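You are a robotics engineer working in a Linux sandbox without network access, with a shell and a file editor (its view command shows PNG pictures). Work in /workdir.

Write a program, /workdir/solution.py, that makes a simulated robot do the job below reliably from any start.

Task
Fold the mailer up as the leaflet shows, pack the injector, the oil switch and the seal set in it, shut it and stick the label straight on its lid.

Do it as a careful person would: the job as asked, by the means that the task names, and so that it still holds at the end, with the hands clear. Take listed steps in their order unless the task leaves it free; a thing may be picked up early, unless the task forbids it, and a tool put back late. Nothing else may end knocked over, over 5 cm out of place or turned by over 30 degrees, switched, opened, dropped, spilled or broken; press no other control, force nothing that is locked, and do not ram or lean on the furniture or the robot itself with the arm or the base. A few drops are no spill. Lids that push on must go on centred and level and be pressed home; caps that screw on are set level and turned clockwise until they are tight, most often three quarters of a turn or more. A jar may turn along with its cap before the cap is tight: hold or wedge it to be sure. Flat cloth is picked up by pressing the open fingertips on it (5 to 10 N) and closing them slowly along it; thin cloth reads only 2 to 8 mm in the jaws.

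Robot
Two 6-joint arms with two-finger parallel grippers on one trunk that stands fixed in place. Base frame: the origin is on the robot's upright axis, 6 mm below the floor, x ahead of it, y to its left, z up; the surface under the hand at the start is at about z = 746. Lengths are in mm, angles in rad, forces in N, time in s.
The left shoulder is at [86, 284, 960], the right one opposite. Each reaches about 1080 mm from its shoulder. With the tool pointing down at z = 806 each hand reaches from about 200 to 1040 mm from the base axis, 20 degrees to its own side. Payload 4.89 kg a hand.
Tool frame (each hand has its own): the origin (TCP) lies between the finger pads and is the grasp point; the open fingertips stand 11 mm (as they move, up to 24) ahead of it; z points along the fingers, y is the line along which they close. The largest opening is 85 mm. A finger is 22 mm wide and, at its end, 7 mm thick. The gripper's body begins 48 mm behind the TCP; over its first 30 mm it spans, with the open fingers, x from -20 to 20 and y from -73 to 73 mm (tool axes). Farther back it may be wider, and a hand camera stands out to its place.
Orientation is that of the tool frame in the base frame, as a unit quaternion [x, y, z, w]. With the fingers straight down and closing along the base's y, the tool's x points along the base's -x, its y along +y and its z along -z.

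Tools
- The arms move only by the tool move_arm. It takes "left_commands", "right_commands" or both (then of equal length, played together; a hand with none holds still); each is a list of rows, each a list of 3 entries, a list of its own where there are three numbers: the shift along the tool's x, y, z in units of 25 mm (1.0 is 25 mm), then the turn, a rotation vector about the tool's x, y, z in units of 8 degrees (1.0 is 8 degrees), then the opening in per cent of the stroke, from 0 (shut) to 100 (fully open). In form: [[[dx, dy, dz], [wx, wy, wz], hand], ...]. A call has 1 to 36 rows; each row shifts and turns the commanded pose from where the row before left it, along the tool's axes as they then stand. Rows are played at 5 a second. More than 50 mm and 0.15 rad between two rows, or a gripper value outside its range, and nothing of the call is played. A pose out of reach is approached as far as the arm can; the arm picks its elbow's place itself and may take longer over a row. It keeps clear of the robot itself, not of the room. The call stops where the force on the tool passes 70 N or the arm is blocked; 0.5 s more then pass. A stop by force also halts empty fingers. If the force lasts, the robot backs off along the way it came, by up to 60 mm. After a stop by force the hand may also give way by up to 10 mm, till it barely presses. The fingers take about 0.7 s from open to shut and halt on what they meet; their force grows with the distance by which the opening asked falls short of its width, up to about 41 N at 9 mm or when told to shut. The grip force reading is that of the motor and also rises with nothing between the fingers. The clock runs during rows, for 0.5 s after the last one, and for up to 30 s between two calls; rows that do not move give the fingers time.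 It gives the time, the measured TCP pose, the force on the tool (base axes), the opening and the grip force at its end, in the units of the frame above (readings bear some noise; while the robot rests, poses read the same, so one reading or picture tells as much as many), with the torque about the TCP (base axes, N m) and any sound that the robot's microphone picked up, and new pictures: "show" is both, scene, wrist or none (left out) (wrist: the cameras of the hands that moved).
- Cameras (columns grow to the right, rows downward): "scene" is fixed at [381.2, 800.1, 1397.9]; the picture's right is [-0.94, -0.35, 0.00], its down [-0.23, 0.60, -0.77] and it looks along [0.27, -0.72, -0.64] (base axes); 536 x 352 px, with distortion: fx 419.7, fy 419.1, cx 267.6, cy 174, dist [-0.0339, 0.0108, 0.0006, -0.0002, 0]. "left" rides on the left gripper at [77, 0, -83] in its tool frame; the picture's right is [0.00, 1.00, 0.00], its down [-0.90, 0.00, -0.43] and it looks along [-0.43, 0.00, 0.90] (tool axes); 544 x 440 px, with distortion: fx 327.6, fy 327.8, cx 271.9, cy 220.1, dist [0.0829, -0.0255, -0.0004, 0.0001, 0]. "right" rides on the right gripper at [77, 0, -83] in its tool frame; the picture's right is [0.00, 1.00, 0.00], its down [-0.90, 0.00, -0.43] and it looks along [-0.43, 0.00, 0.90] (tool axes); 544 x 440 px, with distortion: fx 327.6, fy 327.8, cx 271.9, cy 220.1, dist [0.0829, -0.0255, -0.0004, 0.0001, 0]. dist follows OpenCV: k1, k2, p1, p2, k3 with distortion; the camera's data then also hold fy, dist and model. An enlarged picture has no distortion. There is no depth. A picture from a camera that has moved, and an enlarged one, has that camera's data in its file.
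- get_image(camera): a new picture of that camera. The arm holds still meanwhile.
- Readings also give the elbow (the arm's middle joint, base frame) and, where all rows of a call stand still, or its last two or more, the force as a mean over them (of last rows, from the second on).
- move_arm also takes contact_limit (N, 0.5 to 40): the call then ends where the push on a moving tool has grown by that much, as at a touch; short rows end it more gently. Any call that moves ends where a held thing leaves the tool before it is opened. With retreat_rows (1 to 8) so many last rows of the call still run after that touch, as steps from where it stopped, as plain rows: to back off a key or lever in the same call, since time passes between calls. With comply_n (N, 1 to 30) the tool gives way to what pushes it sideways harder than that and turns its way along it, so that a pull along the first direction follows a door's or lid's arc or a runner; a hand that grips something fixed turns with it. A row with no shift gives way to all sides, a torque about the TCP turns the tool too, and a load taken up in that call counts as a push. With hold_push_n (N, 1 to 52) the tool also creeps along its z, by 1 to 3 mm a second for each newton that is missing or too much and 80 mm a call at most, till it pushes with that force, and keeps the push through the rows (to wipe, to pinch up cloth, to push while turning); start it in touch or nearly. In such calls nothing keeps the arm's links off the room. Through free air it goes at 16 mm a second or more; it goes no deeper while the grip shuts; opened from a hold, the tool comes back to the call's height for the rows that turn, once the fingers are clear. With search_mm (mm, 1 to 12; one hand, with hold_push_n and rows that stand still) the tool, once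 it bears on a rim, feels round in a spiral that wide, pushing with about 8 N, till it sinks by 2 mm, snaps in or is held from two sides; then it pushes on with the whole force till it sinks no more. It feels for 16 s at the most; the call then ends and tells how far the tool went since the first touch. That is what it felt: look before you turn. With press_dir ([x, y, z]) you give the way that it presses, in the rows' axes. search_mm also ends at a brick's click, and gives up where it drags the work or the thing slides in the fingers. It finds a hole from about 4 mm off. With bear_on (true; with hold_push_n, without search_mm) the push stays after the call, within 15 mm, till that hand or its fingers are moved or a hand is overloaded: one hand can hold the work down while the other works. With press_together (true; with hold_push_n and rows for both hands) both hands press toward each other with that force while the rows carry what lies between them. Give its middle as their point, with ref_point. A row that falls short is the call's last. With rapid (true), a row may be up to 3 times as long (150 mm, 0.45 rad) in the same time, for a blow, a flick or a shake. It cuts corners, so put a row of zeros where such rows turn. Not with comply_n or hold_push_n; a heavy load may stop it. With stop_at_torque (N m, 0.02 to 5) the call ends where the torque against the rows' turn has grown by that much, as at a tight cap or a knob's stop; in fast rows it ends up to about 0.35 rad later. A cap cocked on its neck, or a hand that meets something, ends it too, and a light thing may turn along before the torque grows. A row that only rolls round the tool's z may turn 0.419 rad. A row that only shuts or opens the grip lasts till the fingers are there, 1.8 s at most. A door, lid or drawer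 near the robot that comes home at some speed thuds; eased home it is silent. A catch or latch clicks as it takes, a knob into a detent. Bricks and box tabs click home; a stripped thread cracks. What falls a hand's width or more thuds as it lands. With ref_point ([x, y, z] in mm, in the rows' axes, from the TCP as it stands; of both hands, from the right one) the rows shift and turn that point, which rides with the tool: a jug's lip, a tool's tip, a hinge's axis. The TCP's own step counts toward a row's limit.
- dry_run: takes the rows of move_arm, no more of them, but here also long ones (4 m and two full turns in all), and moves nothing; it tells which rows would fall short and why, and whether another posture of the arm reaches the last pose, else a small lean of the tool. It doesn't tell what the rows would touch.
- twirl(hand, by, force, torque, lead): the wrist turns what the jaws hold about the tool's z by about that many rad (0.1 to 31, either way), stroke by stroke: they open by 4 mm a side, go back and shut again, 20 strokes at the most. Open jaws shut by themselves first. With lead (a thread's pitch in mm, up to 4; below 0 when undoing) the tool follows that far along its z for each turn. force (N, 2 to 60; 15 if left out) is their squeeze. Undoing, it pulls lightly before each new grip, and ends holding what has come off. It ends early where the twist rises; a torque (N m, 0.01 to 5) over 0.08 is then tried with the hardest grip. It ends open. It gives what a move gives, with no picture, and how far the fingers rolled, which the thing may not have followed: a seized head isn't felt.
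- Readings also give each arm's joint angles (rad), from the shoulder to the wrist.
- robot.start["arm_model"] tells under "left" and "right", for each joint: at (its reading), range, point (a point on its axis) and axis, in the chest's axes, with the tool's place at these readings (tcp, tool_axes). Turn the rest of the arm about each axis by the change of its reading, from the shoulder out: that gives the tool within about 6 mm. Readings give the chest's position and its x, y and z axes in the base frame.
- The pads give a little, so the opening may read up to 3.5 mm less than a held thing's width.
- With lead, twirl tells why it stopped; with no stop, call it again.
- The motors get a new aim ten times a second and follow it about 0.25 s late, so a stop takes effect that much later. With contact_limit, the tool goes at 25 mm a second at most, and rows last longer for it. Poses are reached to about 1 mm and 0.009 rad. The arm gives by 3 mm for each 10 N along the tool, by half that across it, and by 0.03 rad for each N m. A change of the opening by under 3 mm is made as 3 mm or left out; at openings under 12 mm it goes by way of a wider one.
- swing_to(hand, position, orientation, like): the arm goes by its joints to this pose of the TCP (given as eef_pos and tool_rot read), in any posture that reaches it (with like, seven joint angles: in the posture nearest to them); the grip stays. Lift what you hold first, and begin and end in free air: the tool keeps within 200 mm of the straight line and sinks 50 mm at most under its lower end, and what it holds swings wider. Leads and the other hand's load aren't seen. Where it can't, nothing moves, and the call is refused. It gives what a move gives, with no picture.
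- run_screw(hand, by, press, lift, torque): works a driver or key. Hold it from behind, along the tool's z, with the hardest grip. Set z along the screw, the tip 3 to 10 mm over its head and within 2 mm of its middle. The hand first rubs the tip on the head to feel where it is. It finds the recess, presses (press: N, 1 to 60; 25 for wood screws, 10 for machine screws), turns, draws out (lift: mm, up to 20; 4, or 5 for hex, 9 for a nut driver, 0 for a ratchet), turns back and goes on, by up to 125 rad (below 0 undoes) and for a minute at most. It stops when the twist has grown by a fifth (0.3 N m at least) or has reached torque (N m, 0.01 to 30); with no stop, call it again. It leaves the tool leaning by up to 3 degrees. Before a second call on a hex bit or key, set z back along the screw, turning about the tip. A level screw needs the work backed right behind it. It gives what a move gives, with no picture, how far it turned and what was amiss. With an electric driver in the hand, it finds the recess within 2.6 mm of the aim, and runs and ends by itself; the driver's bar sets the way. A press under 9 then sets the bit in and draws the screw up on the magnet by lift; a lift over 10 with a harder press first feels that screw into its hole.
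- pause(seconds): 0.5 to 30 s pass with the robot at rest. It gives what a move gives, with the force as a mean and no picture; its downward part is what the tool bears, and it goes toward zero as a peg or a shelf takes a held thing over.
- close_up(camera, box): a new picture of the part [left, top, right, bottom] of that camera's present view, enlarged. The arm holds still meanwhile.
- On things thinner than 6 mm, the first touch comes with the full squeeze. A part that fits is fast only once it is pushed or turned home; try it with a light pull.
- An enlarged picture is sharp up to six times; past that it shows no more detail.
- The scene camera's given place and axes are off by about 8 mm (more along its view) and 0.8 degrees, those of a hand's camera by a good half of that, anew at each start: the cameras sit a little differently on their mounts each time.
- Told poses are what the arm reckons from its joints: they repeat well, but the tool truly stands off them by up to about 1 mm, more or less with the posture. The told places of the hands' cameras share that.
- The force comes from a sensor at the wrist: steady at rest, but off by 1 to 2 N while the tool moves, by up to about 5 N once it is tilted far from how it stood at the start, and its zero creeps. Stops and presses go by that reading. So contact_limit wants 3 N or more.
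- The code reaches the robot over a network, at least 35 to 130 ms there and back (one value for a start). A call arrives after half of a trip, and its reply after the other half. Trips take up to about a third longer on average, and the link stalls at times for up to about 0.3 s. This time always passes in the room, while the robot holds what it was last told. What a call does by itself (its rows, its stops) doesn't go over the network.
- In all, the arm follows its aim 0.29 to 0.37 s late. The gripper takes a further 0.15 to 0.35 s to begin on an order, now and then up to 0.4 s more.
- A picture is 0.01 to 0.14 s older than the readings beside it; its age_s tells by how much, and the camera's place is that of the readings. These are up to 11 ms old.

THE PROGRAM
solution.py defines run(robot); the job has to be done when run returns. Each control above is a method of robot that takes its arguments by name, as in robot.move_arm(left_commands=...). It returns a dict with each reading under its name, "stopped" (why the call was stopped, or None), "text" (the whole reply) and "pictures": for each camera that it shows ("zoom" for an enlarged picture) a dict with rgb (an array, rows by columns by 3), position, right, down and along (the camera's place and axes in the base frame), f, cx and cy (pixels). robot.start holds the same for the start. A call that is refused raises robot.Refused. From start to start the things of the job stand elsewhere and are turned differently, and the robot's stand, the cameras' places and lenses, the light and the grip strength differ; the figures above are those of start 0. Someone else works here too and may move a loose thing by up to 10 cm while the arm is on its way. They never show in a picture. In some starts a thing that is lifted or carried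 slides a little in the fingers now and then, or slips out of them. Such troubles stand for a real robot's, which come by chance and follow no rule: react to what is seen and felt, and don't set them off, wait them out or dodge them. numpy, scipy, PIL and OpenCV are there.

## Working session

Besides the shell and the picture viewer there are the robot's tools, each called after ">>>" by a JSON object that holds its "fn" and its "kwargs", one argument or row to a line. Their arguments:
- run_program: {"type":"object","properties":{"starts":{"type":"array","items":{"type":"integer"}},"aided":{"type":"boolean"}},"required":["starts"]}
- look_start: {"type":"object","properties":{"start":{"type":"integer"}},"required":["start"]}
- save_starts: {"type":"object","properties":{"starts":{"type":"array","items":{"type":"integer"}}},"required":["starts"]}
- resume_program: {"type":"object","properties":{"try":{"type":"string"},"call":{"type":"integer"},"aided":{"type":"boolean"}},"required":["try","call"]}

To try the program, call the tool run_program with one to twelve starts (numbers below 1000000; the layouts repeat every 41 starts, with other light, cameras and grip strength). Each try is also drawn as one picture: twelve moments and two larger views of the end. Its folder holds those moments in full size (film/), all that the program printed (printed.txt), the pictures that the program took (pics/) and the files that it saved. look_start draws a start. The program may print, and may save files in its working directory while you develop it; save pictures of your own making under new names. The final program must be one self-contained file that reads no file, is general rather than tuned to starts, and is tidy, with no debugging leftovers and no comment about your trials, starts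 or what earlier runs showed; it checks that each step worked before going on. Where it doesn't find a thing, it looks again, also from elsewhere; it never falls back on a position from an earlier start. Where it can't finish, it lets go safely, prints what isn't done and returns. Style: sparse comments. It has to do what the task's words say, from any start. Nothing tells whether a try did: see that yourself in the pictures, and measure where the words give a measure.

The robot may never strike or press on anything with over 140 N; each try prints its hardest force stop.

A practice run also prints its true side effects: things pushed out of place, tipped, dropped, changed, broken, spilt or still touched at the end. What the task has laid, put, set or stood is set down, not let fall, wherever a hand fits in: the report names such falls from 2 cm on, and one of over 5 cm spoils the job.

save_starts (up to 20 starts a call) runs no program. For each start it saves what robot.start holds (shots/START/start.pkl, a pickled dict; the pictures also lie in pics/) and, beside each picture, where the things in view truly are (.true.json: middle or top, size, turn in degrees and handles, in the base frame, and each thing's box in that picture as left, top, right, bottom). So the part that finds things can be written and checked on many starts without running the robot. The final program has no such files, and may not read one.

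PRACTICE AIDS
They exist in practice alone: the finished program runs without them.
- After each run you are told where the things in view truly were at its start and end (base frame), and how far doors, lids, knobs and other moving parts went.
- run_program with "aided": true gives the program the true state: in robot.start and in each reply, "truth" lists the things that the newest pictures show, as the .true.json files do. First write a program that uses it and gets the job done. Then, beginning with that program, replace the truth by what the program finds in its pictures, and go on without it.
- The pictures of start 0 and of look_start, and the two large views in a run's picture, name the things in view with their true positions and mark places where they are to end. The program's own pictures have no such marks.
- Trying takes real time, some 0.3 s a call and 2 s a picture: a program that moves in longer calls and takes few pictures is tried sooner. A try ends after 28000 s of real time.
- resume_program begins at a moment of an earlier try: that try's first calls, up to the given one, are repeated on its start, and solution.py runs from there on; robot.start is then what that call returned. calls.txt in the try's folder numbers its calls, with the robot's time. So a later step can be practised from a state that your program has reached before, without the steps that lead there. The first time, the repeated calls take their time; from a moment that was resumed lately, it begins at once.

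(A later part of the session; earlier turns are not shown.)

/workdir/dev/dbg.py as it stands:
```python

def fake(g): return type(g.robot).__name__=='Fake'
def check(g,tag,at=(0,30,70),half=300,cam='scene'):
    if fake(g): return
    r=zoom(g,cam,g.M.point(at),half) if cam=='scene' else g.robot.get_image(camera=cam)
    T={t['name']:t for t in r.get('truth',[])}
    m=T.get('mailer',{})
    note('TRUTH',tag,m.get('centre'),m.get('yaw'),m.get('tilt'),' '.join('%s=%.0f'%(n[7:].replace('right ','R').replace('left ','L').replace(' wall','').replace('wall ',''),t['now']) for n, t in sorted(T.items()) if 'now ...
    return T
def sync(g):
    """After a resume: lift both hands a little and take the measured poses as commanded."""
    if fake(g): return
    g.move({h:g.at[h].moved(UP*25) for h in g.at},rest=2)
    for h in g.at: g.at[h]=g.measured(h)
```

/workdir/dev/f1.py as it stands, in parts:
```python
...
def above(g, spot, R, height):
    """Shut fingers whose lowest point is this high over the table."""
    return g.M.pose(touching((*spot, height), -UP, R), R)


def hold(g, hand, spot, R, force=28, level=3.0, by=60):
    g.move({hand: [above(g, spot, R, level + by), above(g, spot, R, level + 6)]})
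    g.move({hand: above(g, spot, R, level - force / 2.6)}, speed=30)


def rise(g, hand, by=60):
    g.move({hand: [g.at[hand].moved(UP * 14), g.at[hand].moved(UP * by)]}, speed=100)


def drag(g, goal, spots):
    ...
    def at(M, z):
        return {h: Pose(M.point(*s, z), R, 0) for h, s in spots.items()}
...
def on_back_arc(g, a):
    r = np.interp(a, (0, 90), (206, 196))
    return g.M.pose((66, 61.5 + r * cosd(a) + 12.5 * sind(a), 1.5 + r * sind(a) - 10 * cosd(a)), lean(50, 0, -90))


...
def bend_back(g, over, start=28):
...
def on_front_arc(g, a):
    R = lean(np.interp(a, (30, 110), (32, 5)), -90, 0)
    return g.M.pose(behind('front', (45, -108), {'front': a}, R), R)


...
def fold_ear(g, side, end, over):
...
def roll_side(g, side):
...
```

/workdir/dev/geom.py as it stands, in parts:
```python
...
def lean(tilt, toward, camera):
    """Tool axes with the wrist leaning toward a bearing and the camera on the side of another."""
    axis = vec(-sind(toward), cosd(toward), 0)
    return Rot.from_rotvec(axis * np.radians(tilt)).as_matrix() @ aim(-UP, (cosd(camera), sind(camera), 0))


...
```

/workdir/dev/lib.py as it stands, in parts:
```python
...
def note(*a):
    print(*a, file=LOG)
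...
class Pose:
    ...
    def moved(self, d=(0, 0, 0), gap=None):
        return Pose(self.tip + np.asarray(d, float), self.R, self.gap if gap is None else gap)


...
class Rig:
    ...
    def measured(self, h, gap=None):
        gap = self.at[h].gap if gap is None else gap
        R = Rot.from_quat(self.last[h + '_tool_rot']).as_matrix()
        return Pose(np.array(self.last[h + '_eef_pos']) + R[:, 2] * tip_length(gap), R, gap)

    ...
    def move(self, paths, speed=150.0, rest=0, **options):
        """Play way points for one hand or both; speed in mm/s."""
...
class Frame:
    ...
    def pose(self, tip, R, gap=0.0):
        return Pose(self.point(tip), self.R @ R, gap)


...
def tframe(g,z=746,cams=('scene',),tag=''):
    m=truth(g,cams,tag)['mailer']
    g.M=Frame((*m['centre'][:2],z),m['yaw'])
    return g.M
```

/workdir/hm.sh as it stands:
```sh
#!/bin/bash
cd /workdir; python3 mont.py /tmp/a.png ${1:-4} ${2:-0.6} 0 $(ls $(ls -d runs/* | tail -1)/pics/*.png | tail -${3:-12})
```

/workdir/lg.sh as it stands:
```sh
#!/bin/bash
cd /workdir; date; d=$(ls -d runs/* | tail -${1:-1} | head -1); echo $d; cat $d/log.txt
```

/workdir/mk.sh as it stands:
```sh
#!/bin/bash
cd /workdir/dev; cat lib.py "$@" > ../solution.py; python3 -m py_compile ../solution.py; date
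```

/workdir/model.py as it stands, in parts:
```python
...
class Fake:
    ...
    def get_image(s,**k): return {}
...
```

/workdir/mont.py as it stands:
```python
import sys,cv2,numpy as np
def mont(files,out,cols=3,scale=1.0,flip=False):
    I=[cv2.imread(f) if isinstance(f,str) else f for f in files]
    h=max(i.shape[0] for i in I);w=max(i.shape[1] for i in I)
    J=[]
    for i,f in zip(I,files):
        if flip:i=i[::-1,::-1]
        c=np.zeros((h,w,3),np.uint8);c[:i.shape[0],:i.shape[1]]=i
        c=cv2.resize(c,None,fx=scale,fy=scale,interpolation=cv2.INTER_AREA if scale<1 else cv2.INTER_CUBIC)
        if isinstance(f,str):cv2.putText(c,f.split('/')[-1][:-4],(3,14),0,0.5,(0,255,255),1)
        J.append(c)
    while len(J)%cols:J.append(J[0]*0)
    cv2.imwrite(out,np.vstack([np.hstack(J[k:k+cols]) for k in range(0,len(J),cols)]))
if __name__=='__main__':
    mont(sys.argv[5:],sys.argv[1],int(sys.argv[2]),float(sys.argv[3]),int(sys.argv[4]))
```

```bash
cd /workdir && cat model.py off.py vt.py dev/e5.py dev/e6.py; cat /tmp/o.py /tmp/o2.py
```

```text
"""Offline kinematics and clearance checks."""
import pickle,os,sys,re
import numpy as np,cv2
from scipy.spatial.transform import Rotation as Rot
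def load(*files):
    ns={}
    cwd=os.getcwd(); os.chdir('/tmp')
    exec(compile(''.join(open('/workdir/dev/'+f).read() for f in files),'sol','exec'),ns); os.chdir(cwd)
    return ns
START=pickle.load(open('/workdir/shots/0/start.pkl','rb'))
IDX=[0,1,3,4,5,6]
def rod(a,t):
    K=np.array([[0,-a[2],a[1]],[a[2],0,-a[0]],[-a[1],a[0],0]]);return np.eye(3)+np.sin(t)*K+(1-np.cos(t))*K@K
class Arm:
    def __init__(s,h):
        m=START['arm_model'][h]; s.q0=np.array(m['at'])[IDX]; s.rng=np.array(m['range'])[IDX]
        s.P=np.array(m['point'])[IDX]+[0,0,960]; s.A=np.array(m['axis'])[IDX]; s.A/=np.linalg.norm(s.A,axis=1)[:,None]
        s.tcp=np.array(m['tcp'])+[0,0,960]; s.R=np.array(m['tool_axes']).T; s.q=s.q0.copy()
    def fk(s,q):
        R=np.eye(3);t=np.zeros(3);P=[];A=[]
        for p,a,d in zip(s.P,s.A,q-s.q0):
            P.append(R@p+t);A.append(R@a);r=rod(a,d);t=t+R@(p-r@p);R=R@r
        return R@s.tcp+t,R@s.R,np.array(P),np.array(A)
    def ik(s,p,R):
        q=s.q.copy()
        for i in range(30):
            t,r,P,A=s.fk(q);e=np.r_[(p-t)/300,Rot.from_matrix(R@r.T).as_rotvec()]
            if np.abs(e).max()<1e-4:break
            J=np.vstack([np.cross(A,t-P).T/300,A.T]);d=np.linalg.solve(J.T@J+1e-4*np.eye(6),J.T@e)
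            q=np.clip(q+d/max(1,np.abs(d).max()/.3),s.rng[:,0],s.rng[:,1])
        s.q=q;return np.abs(e).max()*300
    def capsules(s):
        t,r,P,A=s.fk(s.q);z=r[:,2]
        lat=P[4]-P[3];lat/=np.linalg.norm(lat);wc=t-z*242;ax=wc-P[4];ax/=np.linalg.norm(ax)
        return {'upper':(P[1],P[2]+lat*131,58),'fore':(P[2],P[3],42),'w1':(P[3]-lat*15,P[4],42),'w2':(P[4]-ax*15,wc,42),'w3':(wc-z*15,t-z*141,40)}
def tipl(g): return np.sqrt(57.5**2-(g/2-5.5)**2)-33
def box(P,lo,hi):
    lo,hi=np.array(lo),np.array(hi);d=np.abs(P-(lo+hi)/2)-(hi-lo)/2
    return np.linalg.norm(np.maximum(d,0),axis=1)+np.minimum(d.max(1),0)
def seg(P,a,b):
    a,b=np.array(a,float),np.array(b,float);t=np.clip((P-a)@(b-a)/((b-a)@(b-a)),0,1);return np.linalg.norm(P-a-t[:,None]*(b-a),axis=1)
def ext(d2,d1): return np.hypot(np.maximum(d2,0),np.maximum(d1,0))+np.minimum(np.maximum(d1,d2),0)
def grip_sdf(P,gap):
    Q=P.copy();Q[:,1]=np.abs(Q[:,1]);h=gap/2;z=tipl(gap);X=np.abs(P[:,0])
    return {'pad':ext(box(Q[:,[0,2]],(-6,z-33),(6,z-5))-5,np.abs(Q[:,1]-h-3.65)-3.65),'backing':box(Q,(-7,h+7,z-40),(7,h+14,z-7.5)),
     'knuckle':ext(seg(Q[:,1:],(h+8,z-45),(h+27,z-52))-6.5,X-13.5),
     'link':np.minimum(ext(seg(Q[:,1:],(h+8,z-50),(13,-78))-6.5,X-19.5),ext(seg(Q[:,1:],(h+27,z-52),(59+3*gap/85,-72-22*gap/85))-6.5,X-16)),
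     'palm':np.minimum(box(Q,(-21,-44,-105),(21,44,-70)),box(Q,(-21,-20,-70),(21,20,-49))),
     'body':ext(np.hypot(P[:,0],P[:,1])-38,np.abs(P[:,2]+150)-47),
     'cam':box(Q,(62,-21,-125),(102,21,-86)),'sbox':box(Q,(-58,-16,-130),(-34,16,-88))}
_c={}
def grip_cloud(gap):
    k=int(round(gap/5))*5
    if k not in _c:
        G=np.mgrid[-60:106:5,-80:81:5,-200:26:5].reshape(3,-1).T.astype(float)
        d=np.min(list(grip_sdf(G,k).values()),0);_c[k]=G[(d<0.5)&(d>-4.5)][::2]
    return _c[k]
def panel_clouds(ns):
    out={}
    for n,(_,_,_,poly) in ns['PANELS'].items():
        p=np.array(poly,'f4');pts=[a+(b-a)*t for a,b in zip(p,np.roll(p,-1,0)) for t in np.arange(0,1,3/max(3,np.linalg.norm(b-a)))]
        pts+=[(x,y) for x in np.arange(p[:,0].min(),p[:,0].max(),7) for y in np.arange(p[:,1].min(),p[:,1].max(),7) if cv2.pointPolygonTest(p,(float(x),float(y)),False)>0]
        out[n]=np.c_[np.array(pts),np.full(len(pts),1.5)]
    return out
class Fake:
    """Plays rows kinematically and reports reach, arm-arm, table and mailer clearances."""
    class Refused(Exception): pass
    def __init__(s,ns,start=START,near=4,verbose=True):
        s.ns=ns;s.start=start;s.arm={h:Arm(h) for h in ('left','right')};s.t=0;s.near=near;s.verbose=verbose
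        s.p={h:np.array(start[h+'_eef_pos']) for h in s.arm};s.R={h:Rot.from_quat(start[h+'_tool_rot']).as_matrix() for h in s.arm};s.g={h:85. for h in s.arm}
        s.clouds=panel_clouds(ns);s.rig=None;s.extra={};s.issues=[]
        for h in s.arm:s.arm[h].ik(s.p[h],s.R[h])
    def reply(s):
        r={'stopped':None,'text':'time_s','time_s':s.t}
        for h in s.arm: r.update({h+'_eef_pos':s.p[h].tolist(),h+'_tool_rot':Rot.from_matrix(s.R[h]).as_quat().tolist(),h+'_ft_force':[0,0,0],h+'_grip_width':s.g[h],h+'_joint angles':np.insert(s.arm[h].q,2,0).tolist()})
        return r
    def get_image(s,**k): return {}
    close_up=get_image
    def pause(s,**k): return s.reply()
    def move_arm(s,left_commands=None,right_commands=None,**k):
        cmd={h:c for h,c in (('left',left_commands),('right',right_commands)) if c};W={}
        def low(key,d,lim):
            if d<lim and d<W.get(key,(1e9,))[0]:W[key]=(d,i)
        M=getattr(s.rig,'M',None);ang=getattr(s.rig,'angles',{})
        cl=dict(s.extra);old=getattr(s,'old',ang);s.old=dict(ang)
        N=len(next(iter(cmd.values())))
        NM=max([i+1 for c in cmd.values() for i,r in enumerate(c) if np.abs(r[0]).max()>1e-9]+[1])
        for i in range(N):
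            if M is not None and s.near is not None and (i==0 or old!=ang):
                tt=min(1,(i+1)/NM);an={n:old.get(n,0)*(1-tt)+tt*ang.get(n,0) for n in s.clouds}
                for n,c in s.clouds.items():
                    R,t=s.ns['panel_frame'](n,an);cl[n]=(c@R.T+t)@M.R.T+M.o
            for h,c in cmd.items():
                d,w,g=c[i];d=np.array(d)*25;w=np.radians(np.array(w)*8)
                assert np.linalg.norm(d)<=50 and np.linalg.norm(w)<=.15,(d,w)
                s.p[h]=s.p[h]+s.R[h]@d;s.R[h]=s.R[h]@Rot.from_rotvec(w).as_matrix();s.g[h]=g*.85
                a=s.arm[h];e=a.ik(s.p[h],s.R[h]);low(h[0]+' REACH',-e,-1)
                mg=np.minimum(a.q-a.rng[:,0],a.rng[:,1]-a.q);low(h[0]+' JOINT%d'%mg.argmin(),np.degrees(mg.min()),10)
                low(h[0]+' SING',np.degrees(abs(np.arcsin(np.sin(a.q[4])))),15)
                for n,c in cl.items():
                    L=(c-s.p[h])@s.R[h];L=L[(np.abs(L[:,:2]).max(1)<115)&(L[:,2]<35)&(L[:,2]>-210)]
                    if len(L):
                        D={k:v.min()-1.5 for k,v in grip_sdf(L,s.g[h]).items()}
                        nm=n if isinstance(n,str) else n[0]+'+-'[n[1]<0]
                        low(h[0]+' tip/'+nm,min(D.pop('pad'),D.pop('backing')),s.near or 10)
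                        k2=min(D,key=D.get);low(h[0]+' '+k2.upper()+'/'+nm,D[k2],s.near or 10)
                    for k2,(p,q,r) in a.capsules().items(): low(h[0]+' '+k2.upper()+'/'+str(n),seg(c,p,q).min()-r,10)
                if M is not None:
                    G=grip_cloud(s.g[h]);G=G[G[:,2]<-15]@s.R[h].T+s.p[h];G=G[G[:,0]>getattr(s,'edge',450)]
                    if len(G):low(h[0]+' TABLE',G[:,2].min()-M.o[2],8)
                for k2,(p,q,r) in a.capsules().items():
                    pts=np.linspace(p,q,8)
                    if k2!='upper': low(h[0]+' %s/TRUNK'%k2,min(box(pts,(-130,-520,700),(150,520,800)).min(),seg(pts,(0,0,700),(0,0,1600)).min()-30)-r,30)
            C={h:s.arm[h].capsules() for h in s.arm}
            for h,o in (('left','right'),('right','left')):
                G=grip_cloud(s.g[h])@s.R[h].T+s.p[h]
                for k2,(p,q,r) in C[o].items():
                    low('ARMS',seg(G,p,q).min()-r,25)
                    for k3,(p3,q3,r3) in C[h].items(): low('ARMS',seg(np.linspace(p3,q3,12),p,q).min()-r-r3,25)
            if np.linalg.norm(s.p['left']-s.p['right'])<330: low('HANDS',np.min(list(grip_sdf((G-s.p['left'])@s.R['left'],s.g['left']).values())),20)
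        s.t+=N/5+.6
        f=sys._getframe(1);where=[]
        while f and len(where)<2:
            if f.f_code.co_filename=='sol' and f.f_code.co_name!='move':where.append('%s:%d'%(f.f_code.co_name,f.f_lineno-f.f_code.co_firstlineno))
            f=f.f_back
        if not os.environ.get('TIP'): W={k:v for k,v in W.items() if ' tip/' not in k}
        if W:
            s.issues.append((where,W))
            if s.verbose:print('<'.join(where),'(%d)'%N,'; '.join('%s %.0f@%d'%(k,*v) for k,v in W.items()))
        return s.reply()
def summary(fakes,top=25):
    A={}
    for tag,f in fakes:
        for where,W in f.issues:
            for k,v in W.items():
                a=A.setdefault('<'.join(where),{}).setdefault(k,[1e9,None,set()]);a[2].add(tag)
                if v[0]<a[0]:a[0],a[1]=v[0],tag
    for w,D in list(A.items())[:top]: print((w+' '+'; '.join('%s %.0f x%d@%s'%(k,a[0],len(a[2]),a[1]) for k,a in D.items()))[:230])
def things(s):
    import json
    return {t['name']:t for c in ('scene','left','right') for t in json.load(open(f'/workdir/shots/{s}/pics/000_{c}.true.json'))['things']}
import sys,model
ns=model.load('lib.py',*sys.argv[1:]);f=model.Fake(ns);g=f.rig=ns['Rig'](f);ns['main'](g);print('time',f.t)
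"""Offline vision helpers."""
import pickle,glob,time,sys,cv2,numpy as np,model
from mont import mont
np.set_printoptions(precision=2,suppress=True,linewidth=170)
def views_of(ns,d,mounts):
    V=[];T={};raw=pickle.load(open(d,'rb'))
    def pose(c):
        A=np.column_stack([c[k] for k in ('right','down','along')]);R=A@np.array([[0,1,0],[-.903,0,-.43],[-.43,0,.903]])
        return ns['Pose'](np.array(c['position'])-R@ns['LENS']+R[:,2]*24.2,R,0)
    for i,(h,c,t) in enumerate(raw):
        V.append(ns['View'](h,c,mounts,{h:pose(c),raw[i^1][0]:pose(raw[i^1][1])}));T.update({x['name']:x for x in t})
    return V,T
def draw(sheet,s,v,k=2):
    im=cv2.resize(v.rgb[...,::-1],None,fx=k,fy=k,interpolation=2)
    for p in sheet.edges(s,v)[2]: cv2.circle(im,tuple(np.round(((p+.5)*k-.5)*8).astype(int).tolist()),8,(0,255,0),-1,16,3)
    return im
def main(g):
    g.angles={'front':78,'back':76,('front ear',1):80,('back ear',1):80}
    M=g.M=Frame((495,72,746),-86)
    sync(g)
    rise(g,'left',90)
    drag(g,Frame((468,70,746),-90),{'left':(-200,10),'right':(200,10)})
    if not fake(g): tframe(g,cams=('right','scene'))
    rise(g,'left',50)
    hold(g,'left',(-50,12),lean(30,-170,-90),by=90)
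    roll_side(g,1)
    check(g,'end')

import pickle
LENS = vec(77, 0, -83)
def viewpoint(F, target, distance, R, gap=0.0):
    tcp = np.asarray(target, float) - R @ (distance * vec(-sind(10), 0, cosd(10)) + LENS)
    return F.pose(tcp + R[:, 2] * tip_length(gap), R, gap)
def main(g):
    out=[]
    def shoot(p):
        g.move(p,speed=200,rest=2)
        if not fake(g):
            for h in p:
                r=g.robot.get_image(camera=h); out.append((h,dict(r['pictures'][h]),r['truth']))
    W=Frame((0,0,740),-90)
    shoot({HAND[s]:viewpoint(W,(s*270,565,0),540,slant(s,0,90,-90)) for s in (1,-1)})
    shoot({HAND[s]:viewpoint(W,(s*270,830,0),570,slant(s,18,-90,-90)) for s in (1,-1)})
    m=g.robot.mailer if fake(g) else [t for o in out for t in o[2] if t['name']=='mailer'][0]
    C=Frame(Frame(m['centre'],m['yaw']).point(0,50,0),-90)
    shoot({HAND[s]:viewpoint(C,(s*50,0,0),380,slant(s,28,-45,-20)) for s in (1,-1)})
    shoot({HAND[s]:viewpoint(C,(s*60,0,0),380,slant(s,34,-35,-150)) for s in (1,-1)})
    if not fake(g): pickle.dump(out,open('views.pkl','wb'))
import sys;sys.path.insert(0,'/workdir')
from vt import *
ns=model.load('lib.py','geom.py','see.py');S=ns['MAILER'];res=[];out={}
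for d in sorted(glob.glob('/workdir/runs/020*/views.pkl')):
    mounts={};V,T=views_of(ns,d,mounts);t=time.time()
    s=ns['spot_blank'](V[:4],743);t1=time.time()-t
    s=S.fit(s,V[:4],dict(x=20,y=20,z=10,yaw=5),(12,8,5))
    free=dict(x=20,y=20,z=10,yaw=5);free.update({(h,i):(4 if i<3 else .5) for h in ('left','right') for i in range(6)})
    s=S.fit(s,V,free,(12,7,4,2.5,2));m=T['mailer']
    R,tt=S.frames(s);rr=[]
    for v,own,spot,goal,nrm in S.matches:
        P=np.einsum('nij,nj->ni',R[own],spot)+tt[own];r=((goal-v.project(P,s))*nrm).sum(1);rr+=list(r)
        for o,p,q,PP,nn in zip(own,spot,r,P,nrm):
            n=np.flatnonzero((S.owner==o)&(abs(S.spot[:,:2]-p[:2]).sum(1)<1e-6))[0]
            sc=(v.project(PP+R[o]@S.out[n],s)-v.project(PP,s))@nn
            if sc>.6:res.append((n,q/sc))
    print(d[17:25],np.array([s['x']-m['centre'][0],s['y']-m['centre'][1],s['z']-m['centre'][2]+1.5,ns['wrap'](s['yaw']-m['yaw'])]),np.array([s['left',i] for i in range(6)]),'%.2f %d sup %.2f t %.1f %.1f'%(np.median(np.abs(rr)),len(rr),S.support(s,V).mean(),t1,time.time()-t))
    out[d]=s
pickle.dump((out,np.array(res)),open('/tmp/cal.pkl','wb'))
import sys;sys.path.insert(0,'/workdir')
from vt import *
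ns=model.load('lib.py','geom.py','see.py');S=ns['MAILER'];globals().update({k:ns[k] for k in ns if k[0]!='_'})
out,res=pickle.load(open('/tmp/cal.pkl','rb'));ims=[]
for d,s in out.items():
    V,T=views_of(ns,d,s);t=time.time();W=card_colour(V,s);z=s['z']
    E=table_edge(V[:2],z);txt='%s edge %.0f %.1f |'%(d[23:25],E.o[0],E.yaw+90)
    for n in CARTONS:
        F=find_carton(V[:4],W,n,z,lambda p:0<E.local(p)[1]<620,9)
        txt+=' None' if F is None else ' %.1f,%.1f,%.1f'%(*(F.o[:2]-T[n]['centre'][:2]),wrap(F.yaw-T[n]['yaw'],180))
    L=spot_label(V[:4],W,z);L=LABEL.fit(L,V,dict(x=10,y=10,z=2,yaw=5))
    print(txt,'| %.1f,%.1f,%.1f,%.1f sup %.2f'%(*(np.array([L['x'],L['y'],L['z']])-T['label']['centre']),wrap(L['yaw']-T['label']['yaw']),LABEL.support(L,V).mean()),'t %.1f'%(time.time()-t))
    wc=[wood_and_card(v,z) for v in V];w=np.any([a[0] for a in wc],0);c=np.any([a[1] for a in wc],0)
    ims.append(np.dstack([c*255,w*160,w*255]).astype('u1').transpose(1,0,2)[::-1,::-1])
mont([cv2.resize(i,None,fx=.7,fy=.7,interpolation=3) for i in ims],'/tmp/a.png',4)
```

View /workdir/start0/pics/000_scene.png

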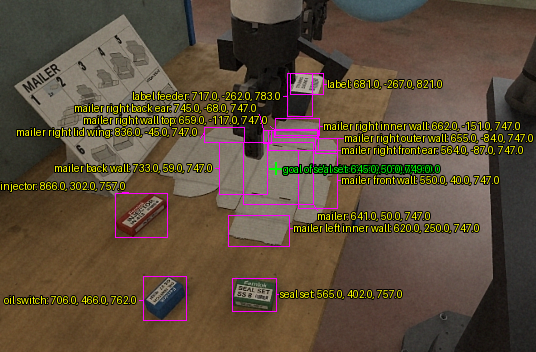

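```bash
cd /workdir && ls runs runs/019_start0 runs/019_start0/pics && cat runs/019_start0/log.txt | cut -c1-260 | tail -50; cat dev/e4.py
```

```text
runs:
003_start0
004_start0
005_start0
006_start0
007_start0
008_start0
009_start0
010_start0
011_start0
012_start0
013_start0
014_start0
015_start0
016_start0
017_start0
018_start0
019_start0
020_start0
020_start1
020_start11
020_start13
020_start16
020_start18
020_start5
020_start6
020_start7
020_start8

runs/019_start0:
calls.txt
film
film.png
log.txt
pics
printed.txt
solution.py

runs/019_start0/pics:
089_scene.json
089_scene.png
098_right.json
098_right.png
099_scene.json
099_scene.png
107_right.json
107_right.png
109_right.json
109_right.png
113_right.json
113_right.png
115_right.json
115_right.png
117_right.json
117_right.png
119_right.json
119_right.png
123_right.json
123_right.png
124_scene.json
124_scene.png
125_zoom.json
125_zoom.png
t=133.6 | l -42.1,-11.3,13.9 e 0.2,-0.8,-13.9 1.2d F 1.0,1.7,-1.5 g 0.0 | r 169.3,-38.9,103.1 e 0.1,-0.2,-0.5 0.0d F 0.4,1.6,0.6 g 0.0
t=135.3 | l -42.5,-10.8,102.8 e -0.4,0.5,-1.1 0.5d F 1.7,2.2,-1.4 g 0.0
t=137.2 | l -199.6,10.5,59.1 e 0.4,0.5,-0.9 0.4d F 0.7,1.0,-0.6 g 0.0 | r 199.2,9.9,60.1 e -0.8,-0.1,0.1 0.3d F -0.4,-0.6,0.2 g 0.0
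t=138.3 | l -199.4,10.1,7.1 e 0.6,0.1,-0.9 0.3d F 0.0,0.0,-0.5 g 0.0 | r 199.2,10.2,7.6 e -0.8,0.2,-0.4 0.3d F -0.2,0.0,0.4 g 0.0
t=139.4 | l -199.6,10.0,1.9 e 0.4,0.0,5.9 0.2d F 0.1,-3.0,18.9 g 0.0 | r 198.8,10.3,2.6 e -1.2,0.3,6.6 0.4d F 1.2,-3.3,17.9 g 0.0
t=141.6 | l -200.1,13.6,2.1 e -0.1,3.6,6.1 0.5d F -0.7,7.0,17.0 g 0.0 | r 198.5,14.2,2.7 e -1.5,4.2,6.7 0.7d F -0.7,7.2,14.6 g 0.0
t=142.9 | l -200.1,9.5,59.0 e -0.1,-0.5,-1.0 0.3d F 0.2,0.8,-0.4 g 0.0 | r 199.8,10.0,59.5 e -0.2,-0.0,-0.5 0.2d F -0.3,-0.1,0.0 g 0.0
TRUTH  [475.0, 70.0, 747.0] -89.0 0 {'left back ear': -0.7, 'right front ear': 77.9, 'right back ear': 81.3, 'left lid wing': -1.3, 'left front ear': -0.6}
t=144.4 | l -200.0,6.4,109.4 e -0.1,-0.1,-0.6 0.3d F -0.2,0.8,-0.2 g 0.0
t=146.9 | l -42.8,16.4,12.6 e 0.4,0.7,-0.5 0.2d F 0.3,1.5,-0.6 g 0.0
t=148.3 | l -43.0,16.2,3.8 e 0.3,0.5,7.5 0.7d F 3.1,-0.8,20.0 g 0.0
t=150.8 | r 254.7,-60.1,-26.9 e -0.3,-0.1,-0.9 0.2d F 0.6,1.4,1.0 g 0.0
t=152.1 | r 223.6,-50.1,-26.4 e -0.4,-0.1,-0.4 0.2d F 1.7,1.6,0.2 g 0.0
t=155.6 | r 106.3,-30.5,111.3 e 0.5,-0.5,0.8 0.2d F 1.0,0.4,0.7 g 0.0
TRUTH (90, 10) [478.0, 71.0, 747.0] -87.0 0 back=75 front=76 Lback ear=-1 Lfront ear=-1 Rfront ear=89 Rinner=6 Router=88 Rtop=7
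t=158.0 | r 81.6,-30.4,65.0 e -0.4,-0.4,2.0 0.4d F 0.5,-0.4,4.5 g 46.7
TRUTH (90, 90) [478.0, 71.0, 747.0] -87.0 0 back=75 front=76 Lback ear=-1 Lfront ear=-1 Rback ear=100 Rfront ear=98 Rinner=25 Router=91 Rtop=59
t=160.6 | r 85.1,-29.2,40.3 e -1.5,0.8,5.0 1.4d F 0.0,0.3,3.4 g 39.6 stopped in row 6 (right hand): the held thing left the tool; the commanded pose is now the measured one
t=162.4 | r 86.4,-29.8,36.6 e -0.1,0.2,1.3 0.2d F 0.7,-0.2,6.1 g 40.0
TRUTH (90, 135) [478.0, 71.0, 747.0] -87.0 0 back=75 front=77 Lback ear=-1 Lfront ear=-1 Rback ear=90 Rfront ear=90 Rinner=97 Router=89 Rtop=35
t=164.3 | r 90.2,-29.1,32.4 e -4.9,0.9,7.4 0.6d F -9.5,-0.9,19.4 g 34.7
TRUTH (90, 165) [478.0, 69.0, 747.0] -87.0 0 back=76 front=77 Lback ear=-1 Lfront ear=-1 Rback ear=89 Rfront ear=89 Rinner=110 Router=89 Rtop=31
t=166.3 | r 95.1,-28.7,31.0 e -5.1,1.3,8.4 1.1d F -11.2,-1.2,21.0 g 32.0
TRUTH (90, 180) [479.0, 65.0, 747.0] -87.0 0 back=77 front=78 Lback ear=-1 Lfront ear=-1 Rback ear=89 Rfront ear=89 Rinner=112 Router=89 Rtop=33
t=168.2 | r 96.3,-28.6,29.7 e -3.9,1.4,7.1 0.6d F -6.2,-0.4,18.0 g 29.7
TRUTH squeezed [480.0, 65.0, 748.0] -88.0 0 back=78 front=78 Lback ear=-1 Lfront ear=-1 Rback ear=89 Rfront ear=89 Rinner=113 Router=89 Rtop=36
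t=170.6 | r 98.0,-29.2,24.8 e -2.2,0.8,2.2 0.4d F -4.6,2.2,5.3 g 30.4
t=172.4 | r 99.7,-29.5,102.2 e -0.5,0.5,-0.4 0.3d F 0.4,-0.1,-0.4 g 29.7
TRUTH left [479.0, 63.0, 747.0] -88.0 0 back=79 front=79 Lback ear=-1 Lfront ear=-1 Louter=1 Rfront ear=78 Rinner=65 Router=50 Rtop=29
TRUTH end [479.0, 63.0, 747.0] -88.0 0 back=79 front=79 Lback ear=-1 Louter=1 Rback ear=81 Rfront ear=78 Rinner=65 Router=50 Rtop=29

def main(g):
    g.angles={'front':80,'back':60}
    M=g.M=Frame((497,72,746),-85.4)
    if fake(g): g.move({'left':above(g,(-50,12),lean(35,-160,-90),3),'right':on_front_arc(g,60)}); print('---')
    g.move({'right':[on_front_arc(g,a) for a in np.linspace(60,148,7)]},speed=80,rest=22)
    check(g,'held',cam='right')
    g.move({'right':[on_front_arc(g,a) for a in np.linspace(148,60,7)]},speed=80)
    check(g,'free',cam='right')
    rise(g,'right',100)
    rise(g, 'left', 40)
    hold(g, 'left', (-205, 15), lean(25, 180, -90), by=30)
    R=lean(50,0,-90)
    g.move({'right':[M.pose((200,-60,170),lean(15,-60,-30)),M.pose((200,200,150),R),on_back_arc(g,45)]})
    bend_back(g,146,45)
    g.move({'right':[M.pose((0,150,120),lean(42,70,-20)),M.pose((180,150,120),lean(35,48,-90))]})
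    rise(g,'left',40)
    hold(g,'left',(-50,-10),lean(30,180,-90),by=30)
    fold_ear(g,1,1,142)
    fold_ear(g,1,-1,142)
    if not fake(g): tframe(g,cams=('right','scene'))
```

```bash
cd /workdir && python3 mont.py /tmp/a.png 3 0.9 0 runs/019_start0/pics/{107,109,113,115,119,123}_right.png; cat runs/019_start0/printed.txt | head -30; tail -45 runs/019_start0/calls.txt | cut -c1-100
```

```text
56 114.0 s move_arm
57 114.2 s get_image
58 116.1 s move_arm
59 117.4 s move_arm
60 117.5 s get_image
61 120.0 s move_arm
62 127.3 s move_arm
63 127.5 s get_image
64 129.7 s move_arm
65 131.0 s move_arm
66 131.2 s get_image
67 131.3 s get_image
68 131.4 s get_image
69 133.6 s move_arm
70 135.3 s move_arm
71 137.2 s move_arm
72 138.3 s move_arm
73 139.4 s move_arm
74 141.6 s move_arm
75 142.9 s move_arm
76 143.0 s get_image
77 143.1 s get_image
78 144.4 s move_arm
79 146.9 s move_arm
80 148.3 s move_arm
81 150.8 s move_arm
82 152.1 s move_arm
83 155.6 s move_arm
84 155.7 s get_image
85 158.0 s move_arm
86 158.2 s get_image
87 160.6 s move_arm
88 162.4 s move_arm
89 162.5 s get_image
90 164.3 s move_arm
91 164.4 s get_image
92 166.3 s move_arm
93 166.4 s get_image
94 168.2 s move_arm
95 168.3 s get_image
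96 170.6 s move_arm
97 172.4 s move_arm
98 172.5 s get_image
99 172.6 s get_image
100 172.7 s close_up
```

View /tmp/a.png

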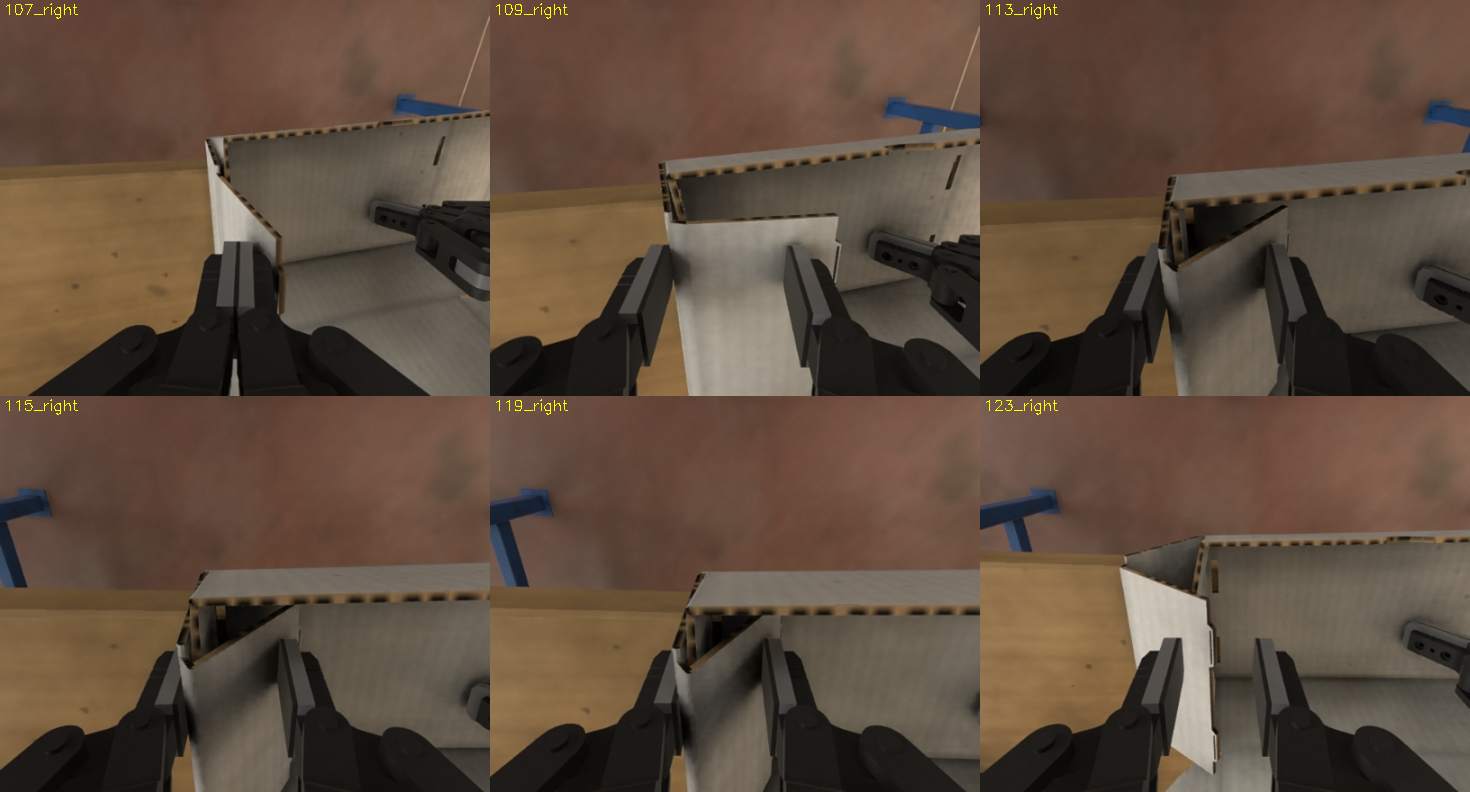

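```bash
cd /workdir && sed -i 's/g.move({.right.: on_back_wall(g, over)}, speed=40, rest=22)/g.move({"right": on_back_wall(g, over)}, speed=40, rest=45)/' dev/f1.py && cat > dev/e7.py <<'E'

def main(g):
    g.angles={'front':80,'back':60}
    M=g.M=Frame((497,72,746),-85.4)
    if fake(g): g.move({'left':above(g,(-50,12),lean(35,-160,-90),3),'right':on_front_arc(g,60)}); print('---')
    g.move({'right':[on_front_arc(g,a) for a in np.linspace(60,155,7)]},speed=80,rest=45)
    check(g,'held',cam='right')
    g.move({'right':[on_front_arc(g,a) for a in np.linspace(155,60,7)]},speed=80)
    check(g,'free',cam='right')
    rise(g,'right',100)
    rise(g, 'left', 40)
    hold(g, 'left', (-205, 15), lean(25, 180, -90), by=30)
    R=lean(50,0,-90)
    g.move({'right':[M.pose((200,-60,170),lean(15,-60,-30)),M.pose((200,200,150),R),on_back_arc(g,45)]})
    bend_back(g,153,45)
    g.move({'right':[M.pose((0,150,120),lean(42,70,-20)),M.pose((180,150,120),lean(35,48,-90))]})
    rise(g,'left',40)
    hold(g,'left',(-50,-10),lean(30,180,-90),by=30)
    fold_ear(g,1,1,142)
    fold_ear(g,1,-1,142)
    if not fake(g): tframe(g,cams=('right','scene'))
    rise(g,'left',90)
    drag(g,Frame((468,70,746),-90),{'left':(-200,10),'right':(200,10)})
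    if not fake(g): tframe(g,cams=('right','scene'))
    rise(g,'left',50)
    hold(g,'left',(-50,12),lean(30,-170,-90),by=90)
    roll_side(g,1)
    check(g,'end')
E
./mk.sh geom.py f1.py dbg.py e7.py
```

```text
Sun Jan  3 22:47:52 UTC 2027
```

>>> {"fn": "resume_program", "kwargs": {
  "try": "016_start0",
  "call": 35,
  "aided": true
}}

```text
start 0: the program ran to its end; ended at 182 s after 65 calls; force stops 0; side effects: sk mailer is still touched; picture: runs/021_start0/film.png
truly, at the start (base frame, mm): mailer middle [641.0, 50.0, 747.0], turned -84.0 degrees; injector middle [866.0, 302.0, 757.0], turned -101.0 degrees; mailer inside top [645.0, 50.0, 749.0], turned -84.0 degrees; oil switch middle [706.0, 466.0, 762.0], turned 77.0 degrees; seal set middle [565.0, 402.0, 757.0], turned -169.0 degrees; label middle [681.0, -267.0, 821.0], turned -83.0 degrees; mailer right inner wall middle [662.0, -151.0, 747.0], turned to 0.0 degrees (shut 90.0, open 0.0); mailer right wall top middle [659.0, -117.0, 747.0], turned to 0.0 degrees (shut 90.0, open 0.0); label feeder middle [717.0, -262.0, 783.0], turned -83.0 degrees; mailer right outer wall middle [655.0, -84.0, 747.0], turned to 0.0 degrees (shut 90.0, open 0.0); mailer right front ear middle [564.0, -87.0, 747.0], turned to -0.0 degrees (shut 90.0, open 0.0); mailer right back ear middle [745.0, -68.0, 747.0], turned to 0.0 degrees (shut 90.0, open 0.0); mailer front wall middle [550.0, 40.0, 747.0], turned to 0.0 degrees (shut 90.0, open 0.0); mailer right lid wing middle [836.0, -45.0, 747.0], turned to 0.0 degrees (shut 90.0, open 0.0); mailer back wall middle [733.0, 59.0, 747.0], turned to -0.0 degrees (shut 90.0, open 0.0); mailer left inner wall middle [620.0, 250.0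, 747.0], turned to 0.0 degrees (shut 90.0, open 0.0)
truly, at the end (base frame, mm): mailer middle [480.0, 71.0, 747.0], turned -87.0 degrees; injector middle [866.0, 302.0, 757.0], turned -101.0 degrees; mailer inside top [484.0, 71.0, 749.0], turned -87.0 degrees; oil switch middle [706.0, 466.0, 762.0], turned 77.0 degrees; seal set middle [565.0, 402.0, 757.0], turned -169.0 degrees; label middle [681.0, -267.0, 821.0], turned -83.0 degrees; mailer right inner wall middle [486.0, -44.0, 815.0], turned to 62.5 degrees (shut 90.0, open 0.0); mailer back wall middle [545.0, 74.0, 778.0], turned to 83.1 degrees (shut 90.0, open 0.0); mailer left outer wall middle [473.0, 205.0, 748.0], turned to 0.0 degrees (shut 90.0, open 0.0); mailer right wall top middle [488.0, -71.0, 798.0], turned to 40.4 degrees (shut 90.0, open 0.0); mailer right front ear middle [448.0, -35.0, 780.0], turned to 81.3 degrees (shut 90.0, open 0.0); mailer front wall middle [415.0, 67.0, 778.0], turned to 83.1 degrees (shut 90.0, open 0.0); mailer left back ear middle [541.0, 202.0, 776.0], turned to -6.6 degrees (shut 90.0, open 0.0); mailer right lid wing middle [559.0, -40.0, 869.0], turned to 0.5 degrees (shut 90.0, open 0.0); mailer right outer wall middle [487.0, -52.0, 771.0], turned to 50.5 degrees (shut 90.0, open 0.0); mailer left wall top middle [471.0, 238.0, 748.0], turned to -0.1 degrees (shut 90.0, open 0.0)
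truly, parts that move: mailer right inner wall turns from 90 (shut) to 0 (open) degrees: 0 at the start, 0 to 110.9 on the way, 62.5 at the end; mailer right wall top turns from 90 (shut) to 0 (open) degrees: 0 at the start, -0.1 to 74.3 on the way, 40.4 at the end; mailer right outer wall turns from 90 (shut) to 0 (open) degrees: 0 at the start, 0 to 90 on the way, 50.5 at the end; mailer right front ear turns from 90 (shut) to 0 (open) degrees: -0 at the start, -27.9 to 137.6 on the way, 81.3 at the end; mailer right back ear turns from 90 (shut) to 0 (open) degrees: 0 at the start, -18.7 to 144.6 on the way, 89.4 at the end; mailer front wall turns from 90 (shut) to 0 (open) degrees: 0 at the start, 0 to 146.7 on the way, 83.1 at the end; mailer right lid wing turns from 90 (shut) to 0 (open) degrees: 0 at the start, 0 to 0.5 on the way, 0.5 at the end; mailer back wall turns from 90 (shut) to 0 (open) degrees: -0 at the start, -0 to 144.3 on the way, 83.1 at the end
```

```bash
cd /workdir && ./lg.sh | grep -E "TRUTH|HALT|click|sound" | cut -c1-220; ./lg.sh | tail -20 | grep -v TRUTH | cut -c1-200; ./hm.sh 3 0.8 9
```

```text
TRUTH held [498.0, 72.0, 747.0] -85.0 0 back=60 front=147 Lfront ear=-28 lid=3 Rfront ear=-28
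TRUTH free [498.0, 72.0, 747.0] -85.0 0 back=60 front=87 Lfront ear=-13 Llid wing=-1 lid=3 Rfront ear=-13
TRUTH over [495.0, 72.0, 747.0] -86.0 0 back=144 front=87 Lback ear=-19 Lfront ear=-13 Llid wing=-1 lid=4 Rback ear=-19
TRUTH free [495.0, 72.0, 748.0] -86.0 0 back=85 Lback ear=-7 Lfront ear=-13 Llid wing=-1 lid=4 Rback ear=-7
TRUTH ear held [495.0, 72.0, 747.0] -86.0 0 back=83 front=87 Lback ear=-7 Lfront ear=-13 Rback ear=145 Rfront ear=-13
TRUTH ear [495.0, 72.0, 747.0] -86.0 0 back=82 front=87 Lback ear=-7 Lfront ear=-13 Rback ear=83
TRUTH ear held [495.0, 72.0, 747.0] -86.0 0 back=82 front=84 Lback ear=-7 Lfront ear=-13 Rback ear=83 Rfront ear=138
TRUTH ear [495.0, 72.0, 747.0] -86.0 0 back=82 front=84 Lback ear=-7 Lfront ear=-13 Rfront ear=79
TRUTH  [495.0, 72.0, 747.0] -86.0 0 {'front wall': 83.8, 'back wall': 81.6, 'left front ear': -12.7, 'right front ear': 78.7, 'left back ear': -6.6}
TRUTH  [477.0, 70.0, 747.0] -88.0 0 {'left back ear': -6.6, 'right front ear': 78.6, 'left front ear': -12.7, 'right back ear': 82.8}
TRUTH (90, 10) [480.0, 71.0, 747.0] -87.0 0 back=80 front=81 Lback ear=-7 Lfront ear=-13 Rfront ear=89 Rinner=6 Router=87 Rtop=7
TRUTH (90, 90) [480.0, 71.0, 747.0] -87.0 0 back=81 front=82 Lback ear=-7 Lfront ear=-13 Rback ear=94 Rfront ear=93 Rinner=13 Router=90 Rtop=71
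TRUTH (90, 135) [480.0, 71.0, 747.0] -87.0 0 back=82 front=82 Lback ear=-7 Lfront ear=-13 Rback ear=92 Rfront ear=92 Rinner=58 Router=89 Rtop=74
TRUTH (90, 165) [480.0, 71.0, 747.0] -87.0 0 back=82 front=82 Lback ear=-7 Lfront ear=-13 Rback ear=89 Rfront ear=89 Rinner=92 Router=89 Rtop=73
TRUTH (90, 180) [480.0, 71.0, 747.0] -87.0 0 back=83 front=83 Lback ear=-7 Lfront ear=-13 Rback ear=90 Rfront ear=90 Rinner=105 Router=90 Rtop=70
TRUTH squeezed [480.0, 71.0, 747.0] -87.0 0 back=83 front=83 Lback ear=-7 Lfront ear=-13 Rback ear=90 Rfront ear=90 Rinner=111 Router=90 Rtop=69
TRUTH left [480.0, 71.0, 747.0] -87.0 0 back=83 front=83 Lback ear=-7 Lfront ear=-13 Rfront ear=81 Rinner=62 Router=50 Rtop=40
TRUTH end [480.0, 71.0, 747.0] -87.0 0 back=83 front=83 Lback ear=-7 Rfront ear=81 Rinner=62 Router=50 Rtop=40
t=156.7 | l -42.2,12.7,5.5 e 1.0,-3.0,-7.6 0.7d F 0.9,2.1,-0.8 g 0.0
t=158.0 | l -42.2,12.7,3.4 e 1.0,-3.0,7.0 1.0d F 2.6,-2.9,35.3 g 0.0
t=160.6 | r 256.2,-60.3,-26.7 e 1.2,-0.3,-0.7 0.1d F 0.7,1.8,1.0 g 0.0
t=161.9 | r 224.4,-50.4,-26.0 e 0.4,-0.4,-0.0 0.1d F 0.6,1.5,0.7 g 0.0
t=165.5 | r 106.8,-30.0,110.0 e 1.0,-0.0,-0.4 0.3d F 1.6,0.2,-0.1 g 0.0
t=168.6 | r 82.9,-30.2,63.0 e 1.0,-0.2,-0.0 0.3d F 0.8,1.7,2.9 g 49.9
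t=170.6 | r 87.0,-30.3,36.7 e 0.4,-0.3,1.4 0.2d F -0.6,0.6,3.2 g 38.4
t=172.5 | r 95.5,-29.8,26.2 e 0.4,0.2,1.2 0.2d F -1.0,0.6,2.8 g 19.6
t=174.5 | r 98.5,-30.0,24.3 e -1.6,-0.0,1.7 0.5d F -6.7,1.7,3.5 g 13.1
t=176.8 | r 100.0,-30.0,24.5 e -0.2,-0.0,1.9 0.6d F -1.4,0.8,4.2 g 9.7
t=179.7 | r 100.3,-29.9,22.3 e 0.1,0.1,-0.3 0.2d F -1.1,-0.5,0.0 g 30.4
t=181.4 | r 101.2,-30.0,102.4 e 1.0,-0.0,-0.2 0.1d F -0.3,0.3,-0.6 g 29.9
```

View /tmp/a.png

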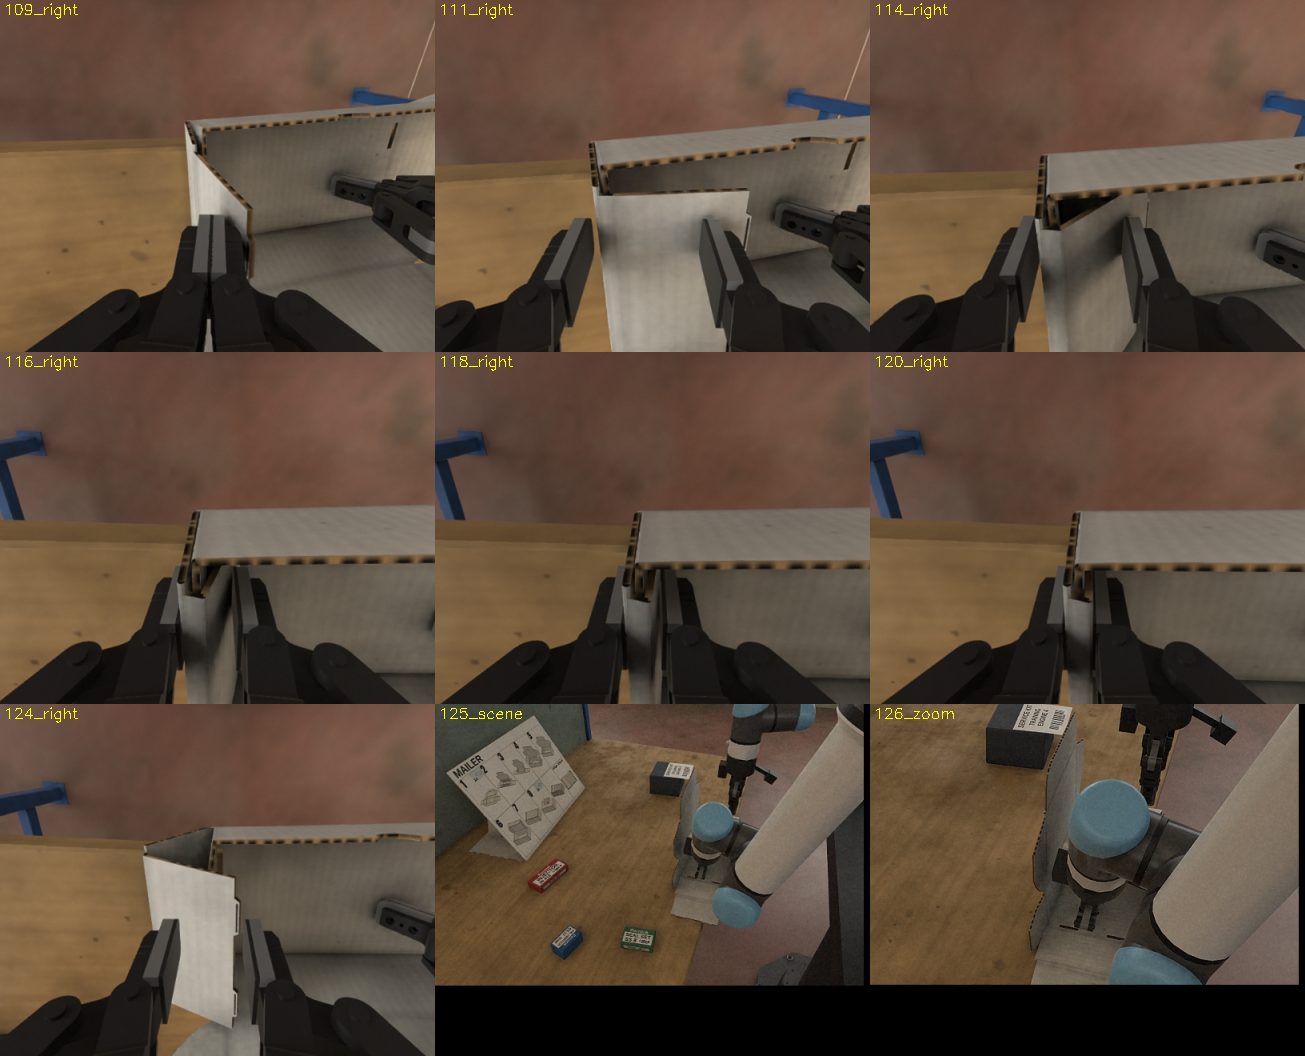

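```bash
cd /workdir && tail -22 runs/021_start0/calls.txt | tr '\n' ';'; cat > dev/e8.py <<'E'

def main(g):
    g.angles={}
    M=g.M=Frame((480,71,746),-87)
    h='right'
    g.at[h]=g.measured(h,9.7)
    def c(t):
        r=g.robot.get_image(camera=h);T={t['name']:t for t in r['truth']}
        note('TRUTH',t,[(n[7:],x['now']) for n,x in T.items() if 'now' in x and abs(x['now'])>20])
    g.move({h:g.at[h].moved(gap=6)},rest=4); c('light')
    for i in range(4):
        g.move({h:g.at[h].moved((0,0,-4))},speed=20,rest=1); c('down')
    g.move({h:g.at[h].moved(gap=30)},rest=4); c('open')
    rise(g,h,60); c('up')
E
./mk.sh geom.py f1.py dbg.py e8.py
```

```text
79 154.2 s move_arm;80 156.7 s move_arm;81 158.0 s move_arm;82 160.6 s move_arm;83 161.9 s move_arm;84 165.5 s move_arm;85 165.6 s get_image;86 168.6 s move_arm;87 168.7 s get_image;88 170.6 s move_arm;89 170.7 s get_image;90 172.5 s move_arm;91 172.6 s get_image;92 174.5 s move_arm;93 174.6 s get_image;94 176.8 s move_arm;95 176.9 s get_image;96 179.7 s move_arm;97 181.4 s move_arm;98 181.5 s get_image;99 181.6 s get_image;100 181.7 s close_up;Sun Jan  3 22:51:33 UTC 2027
```

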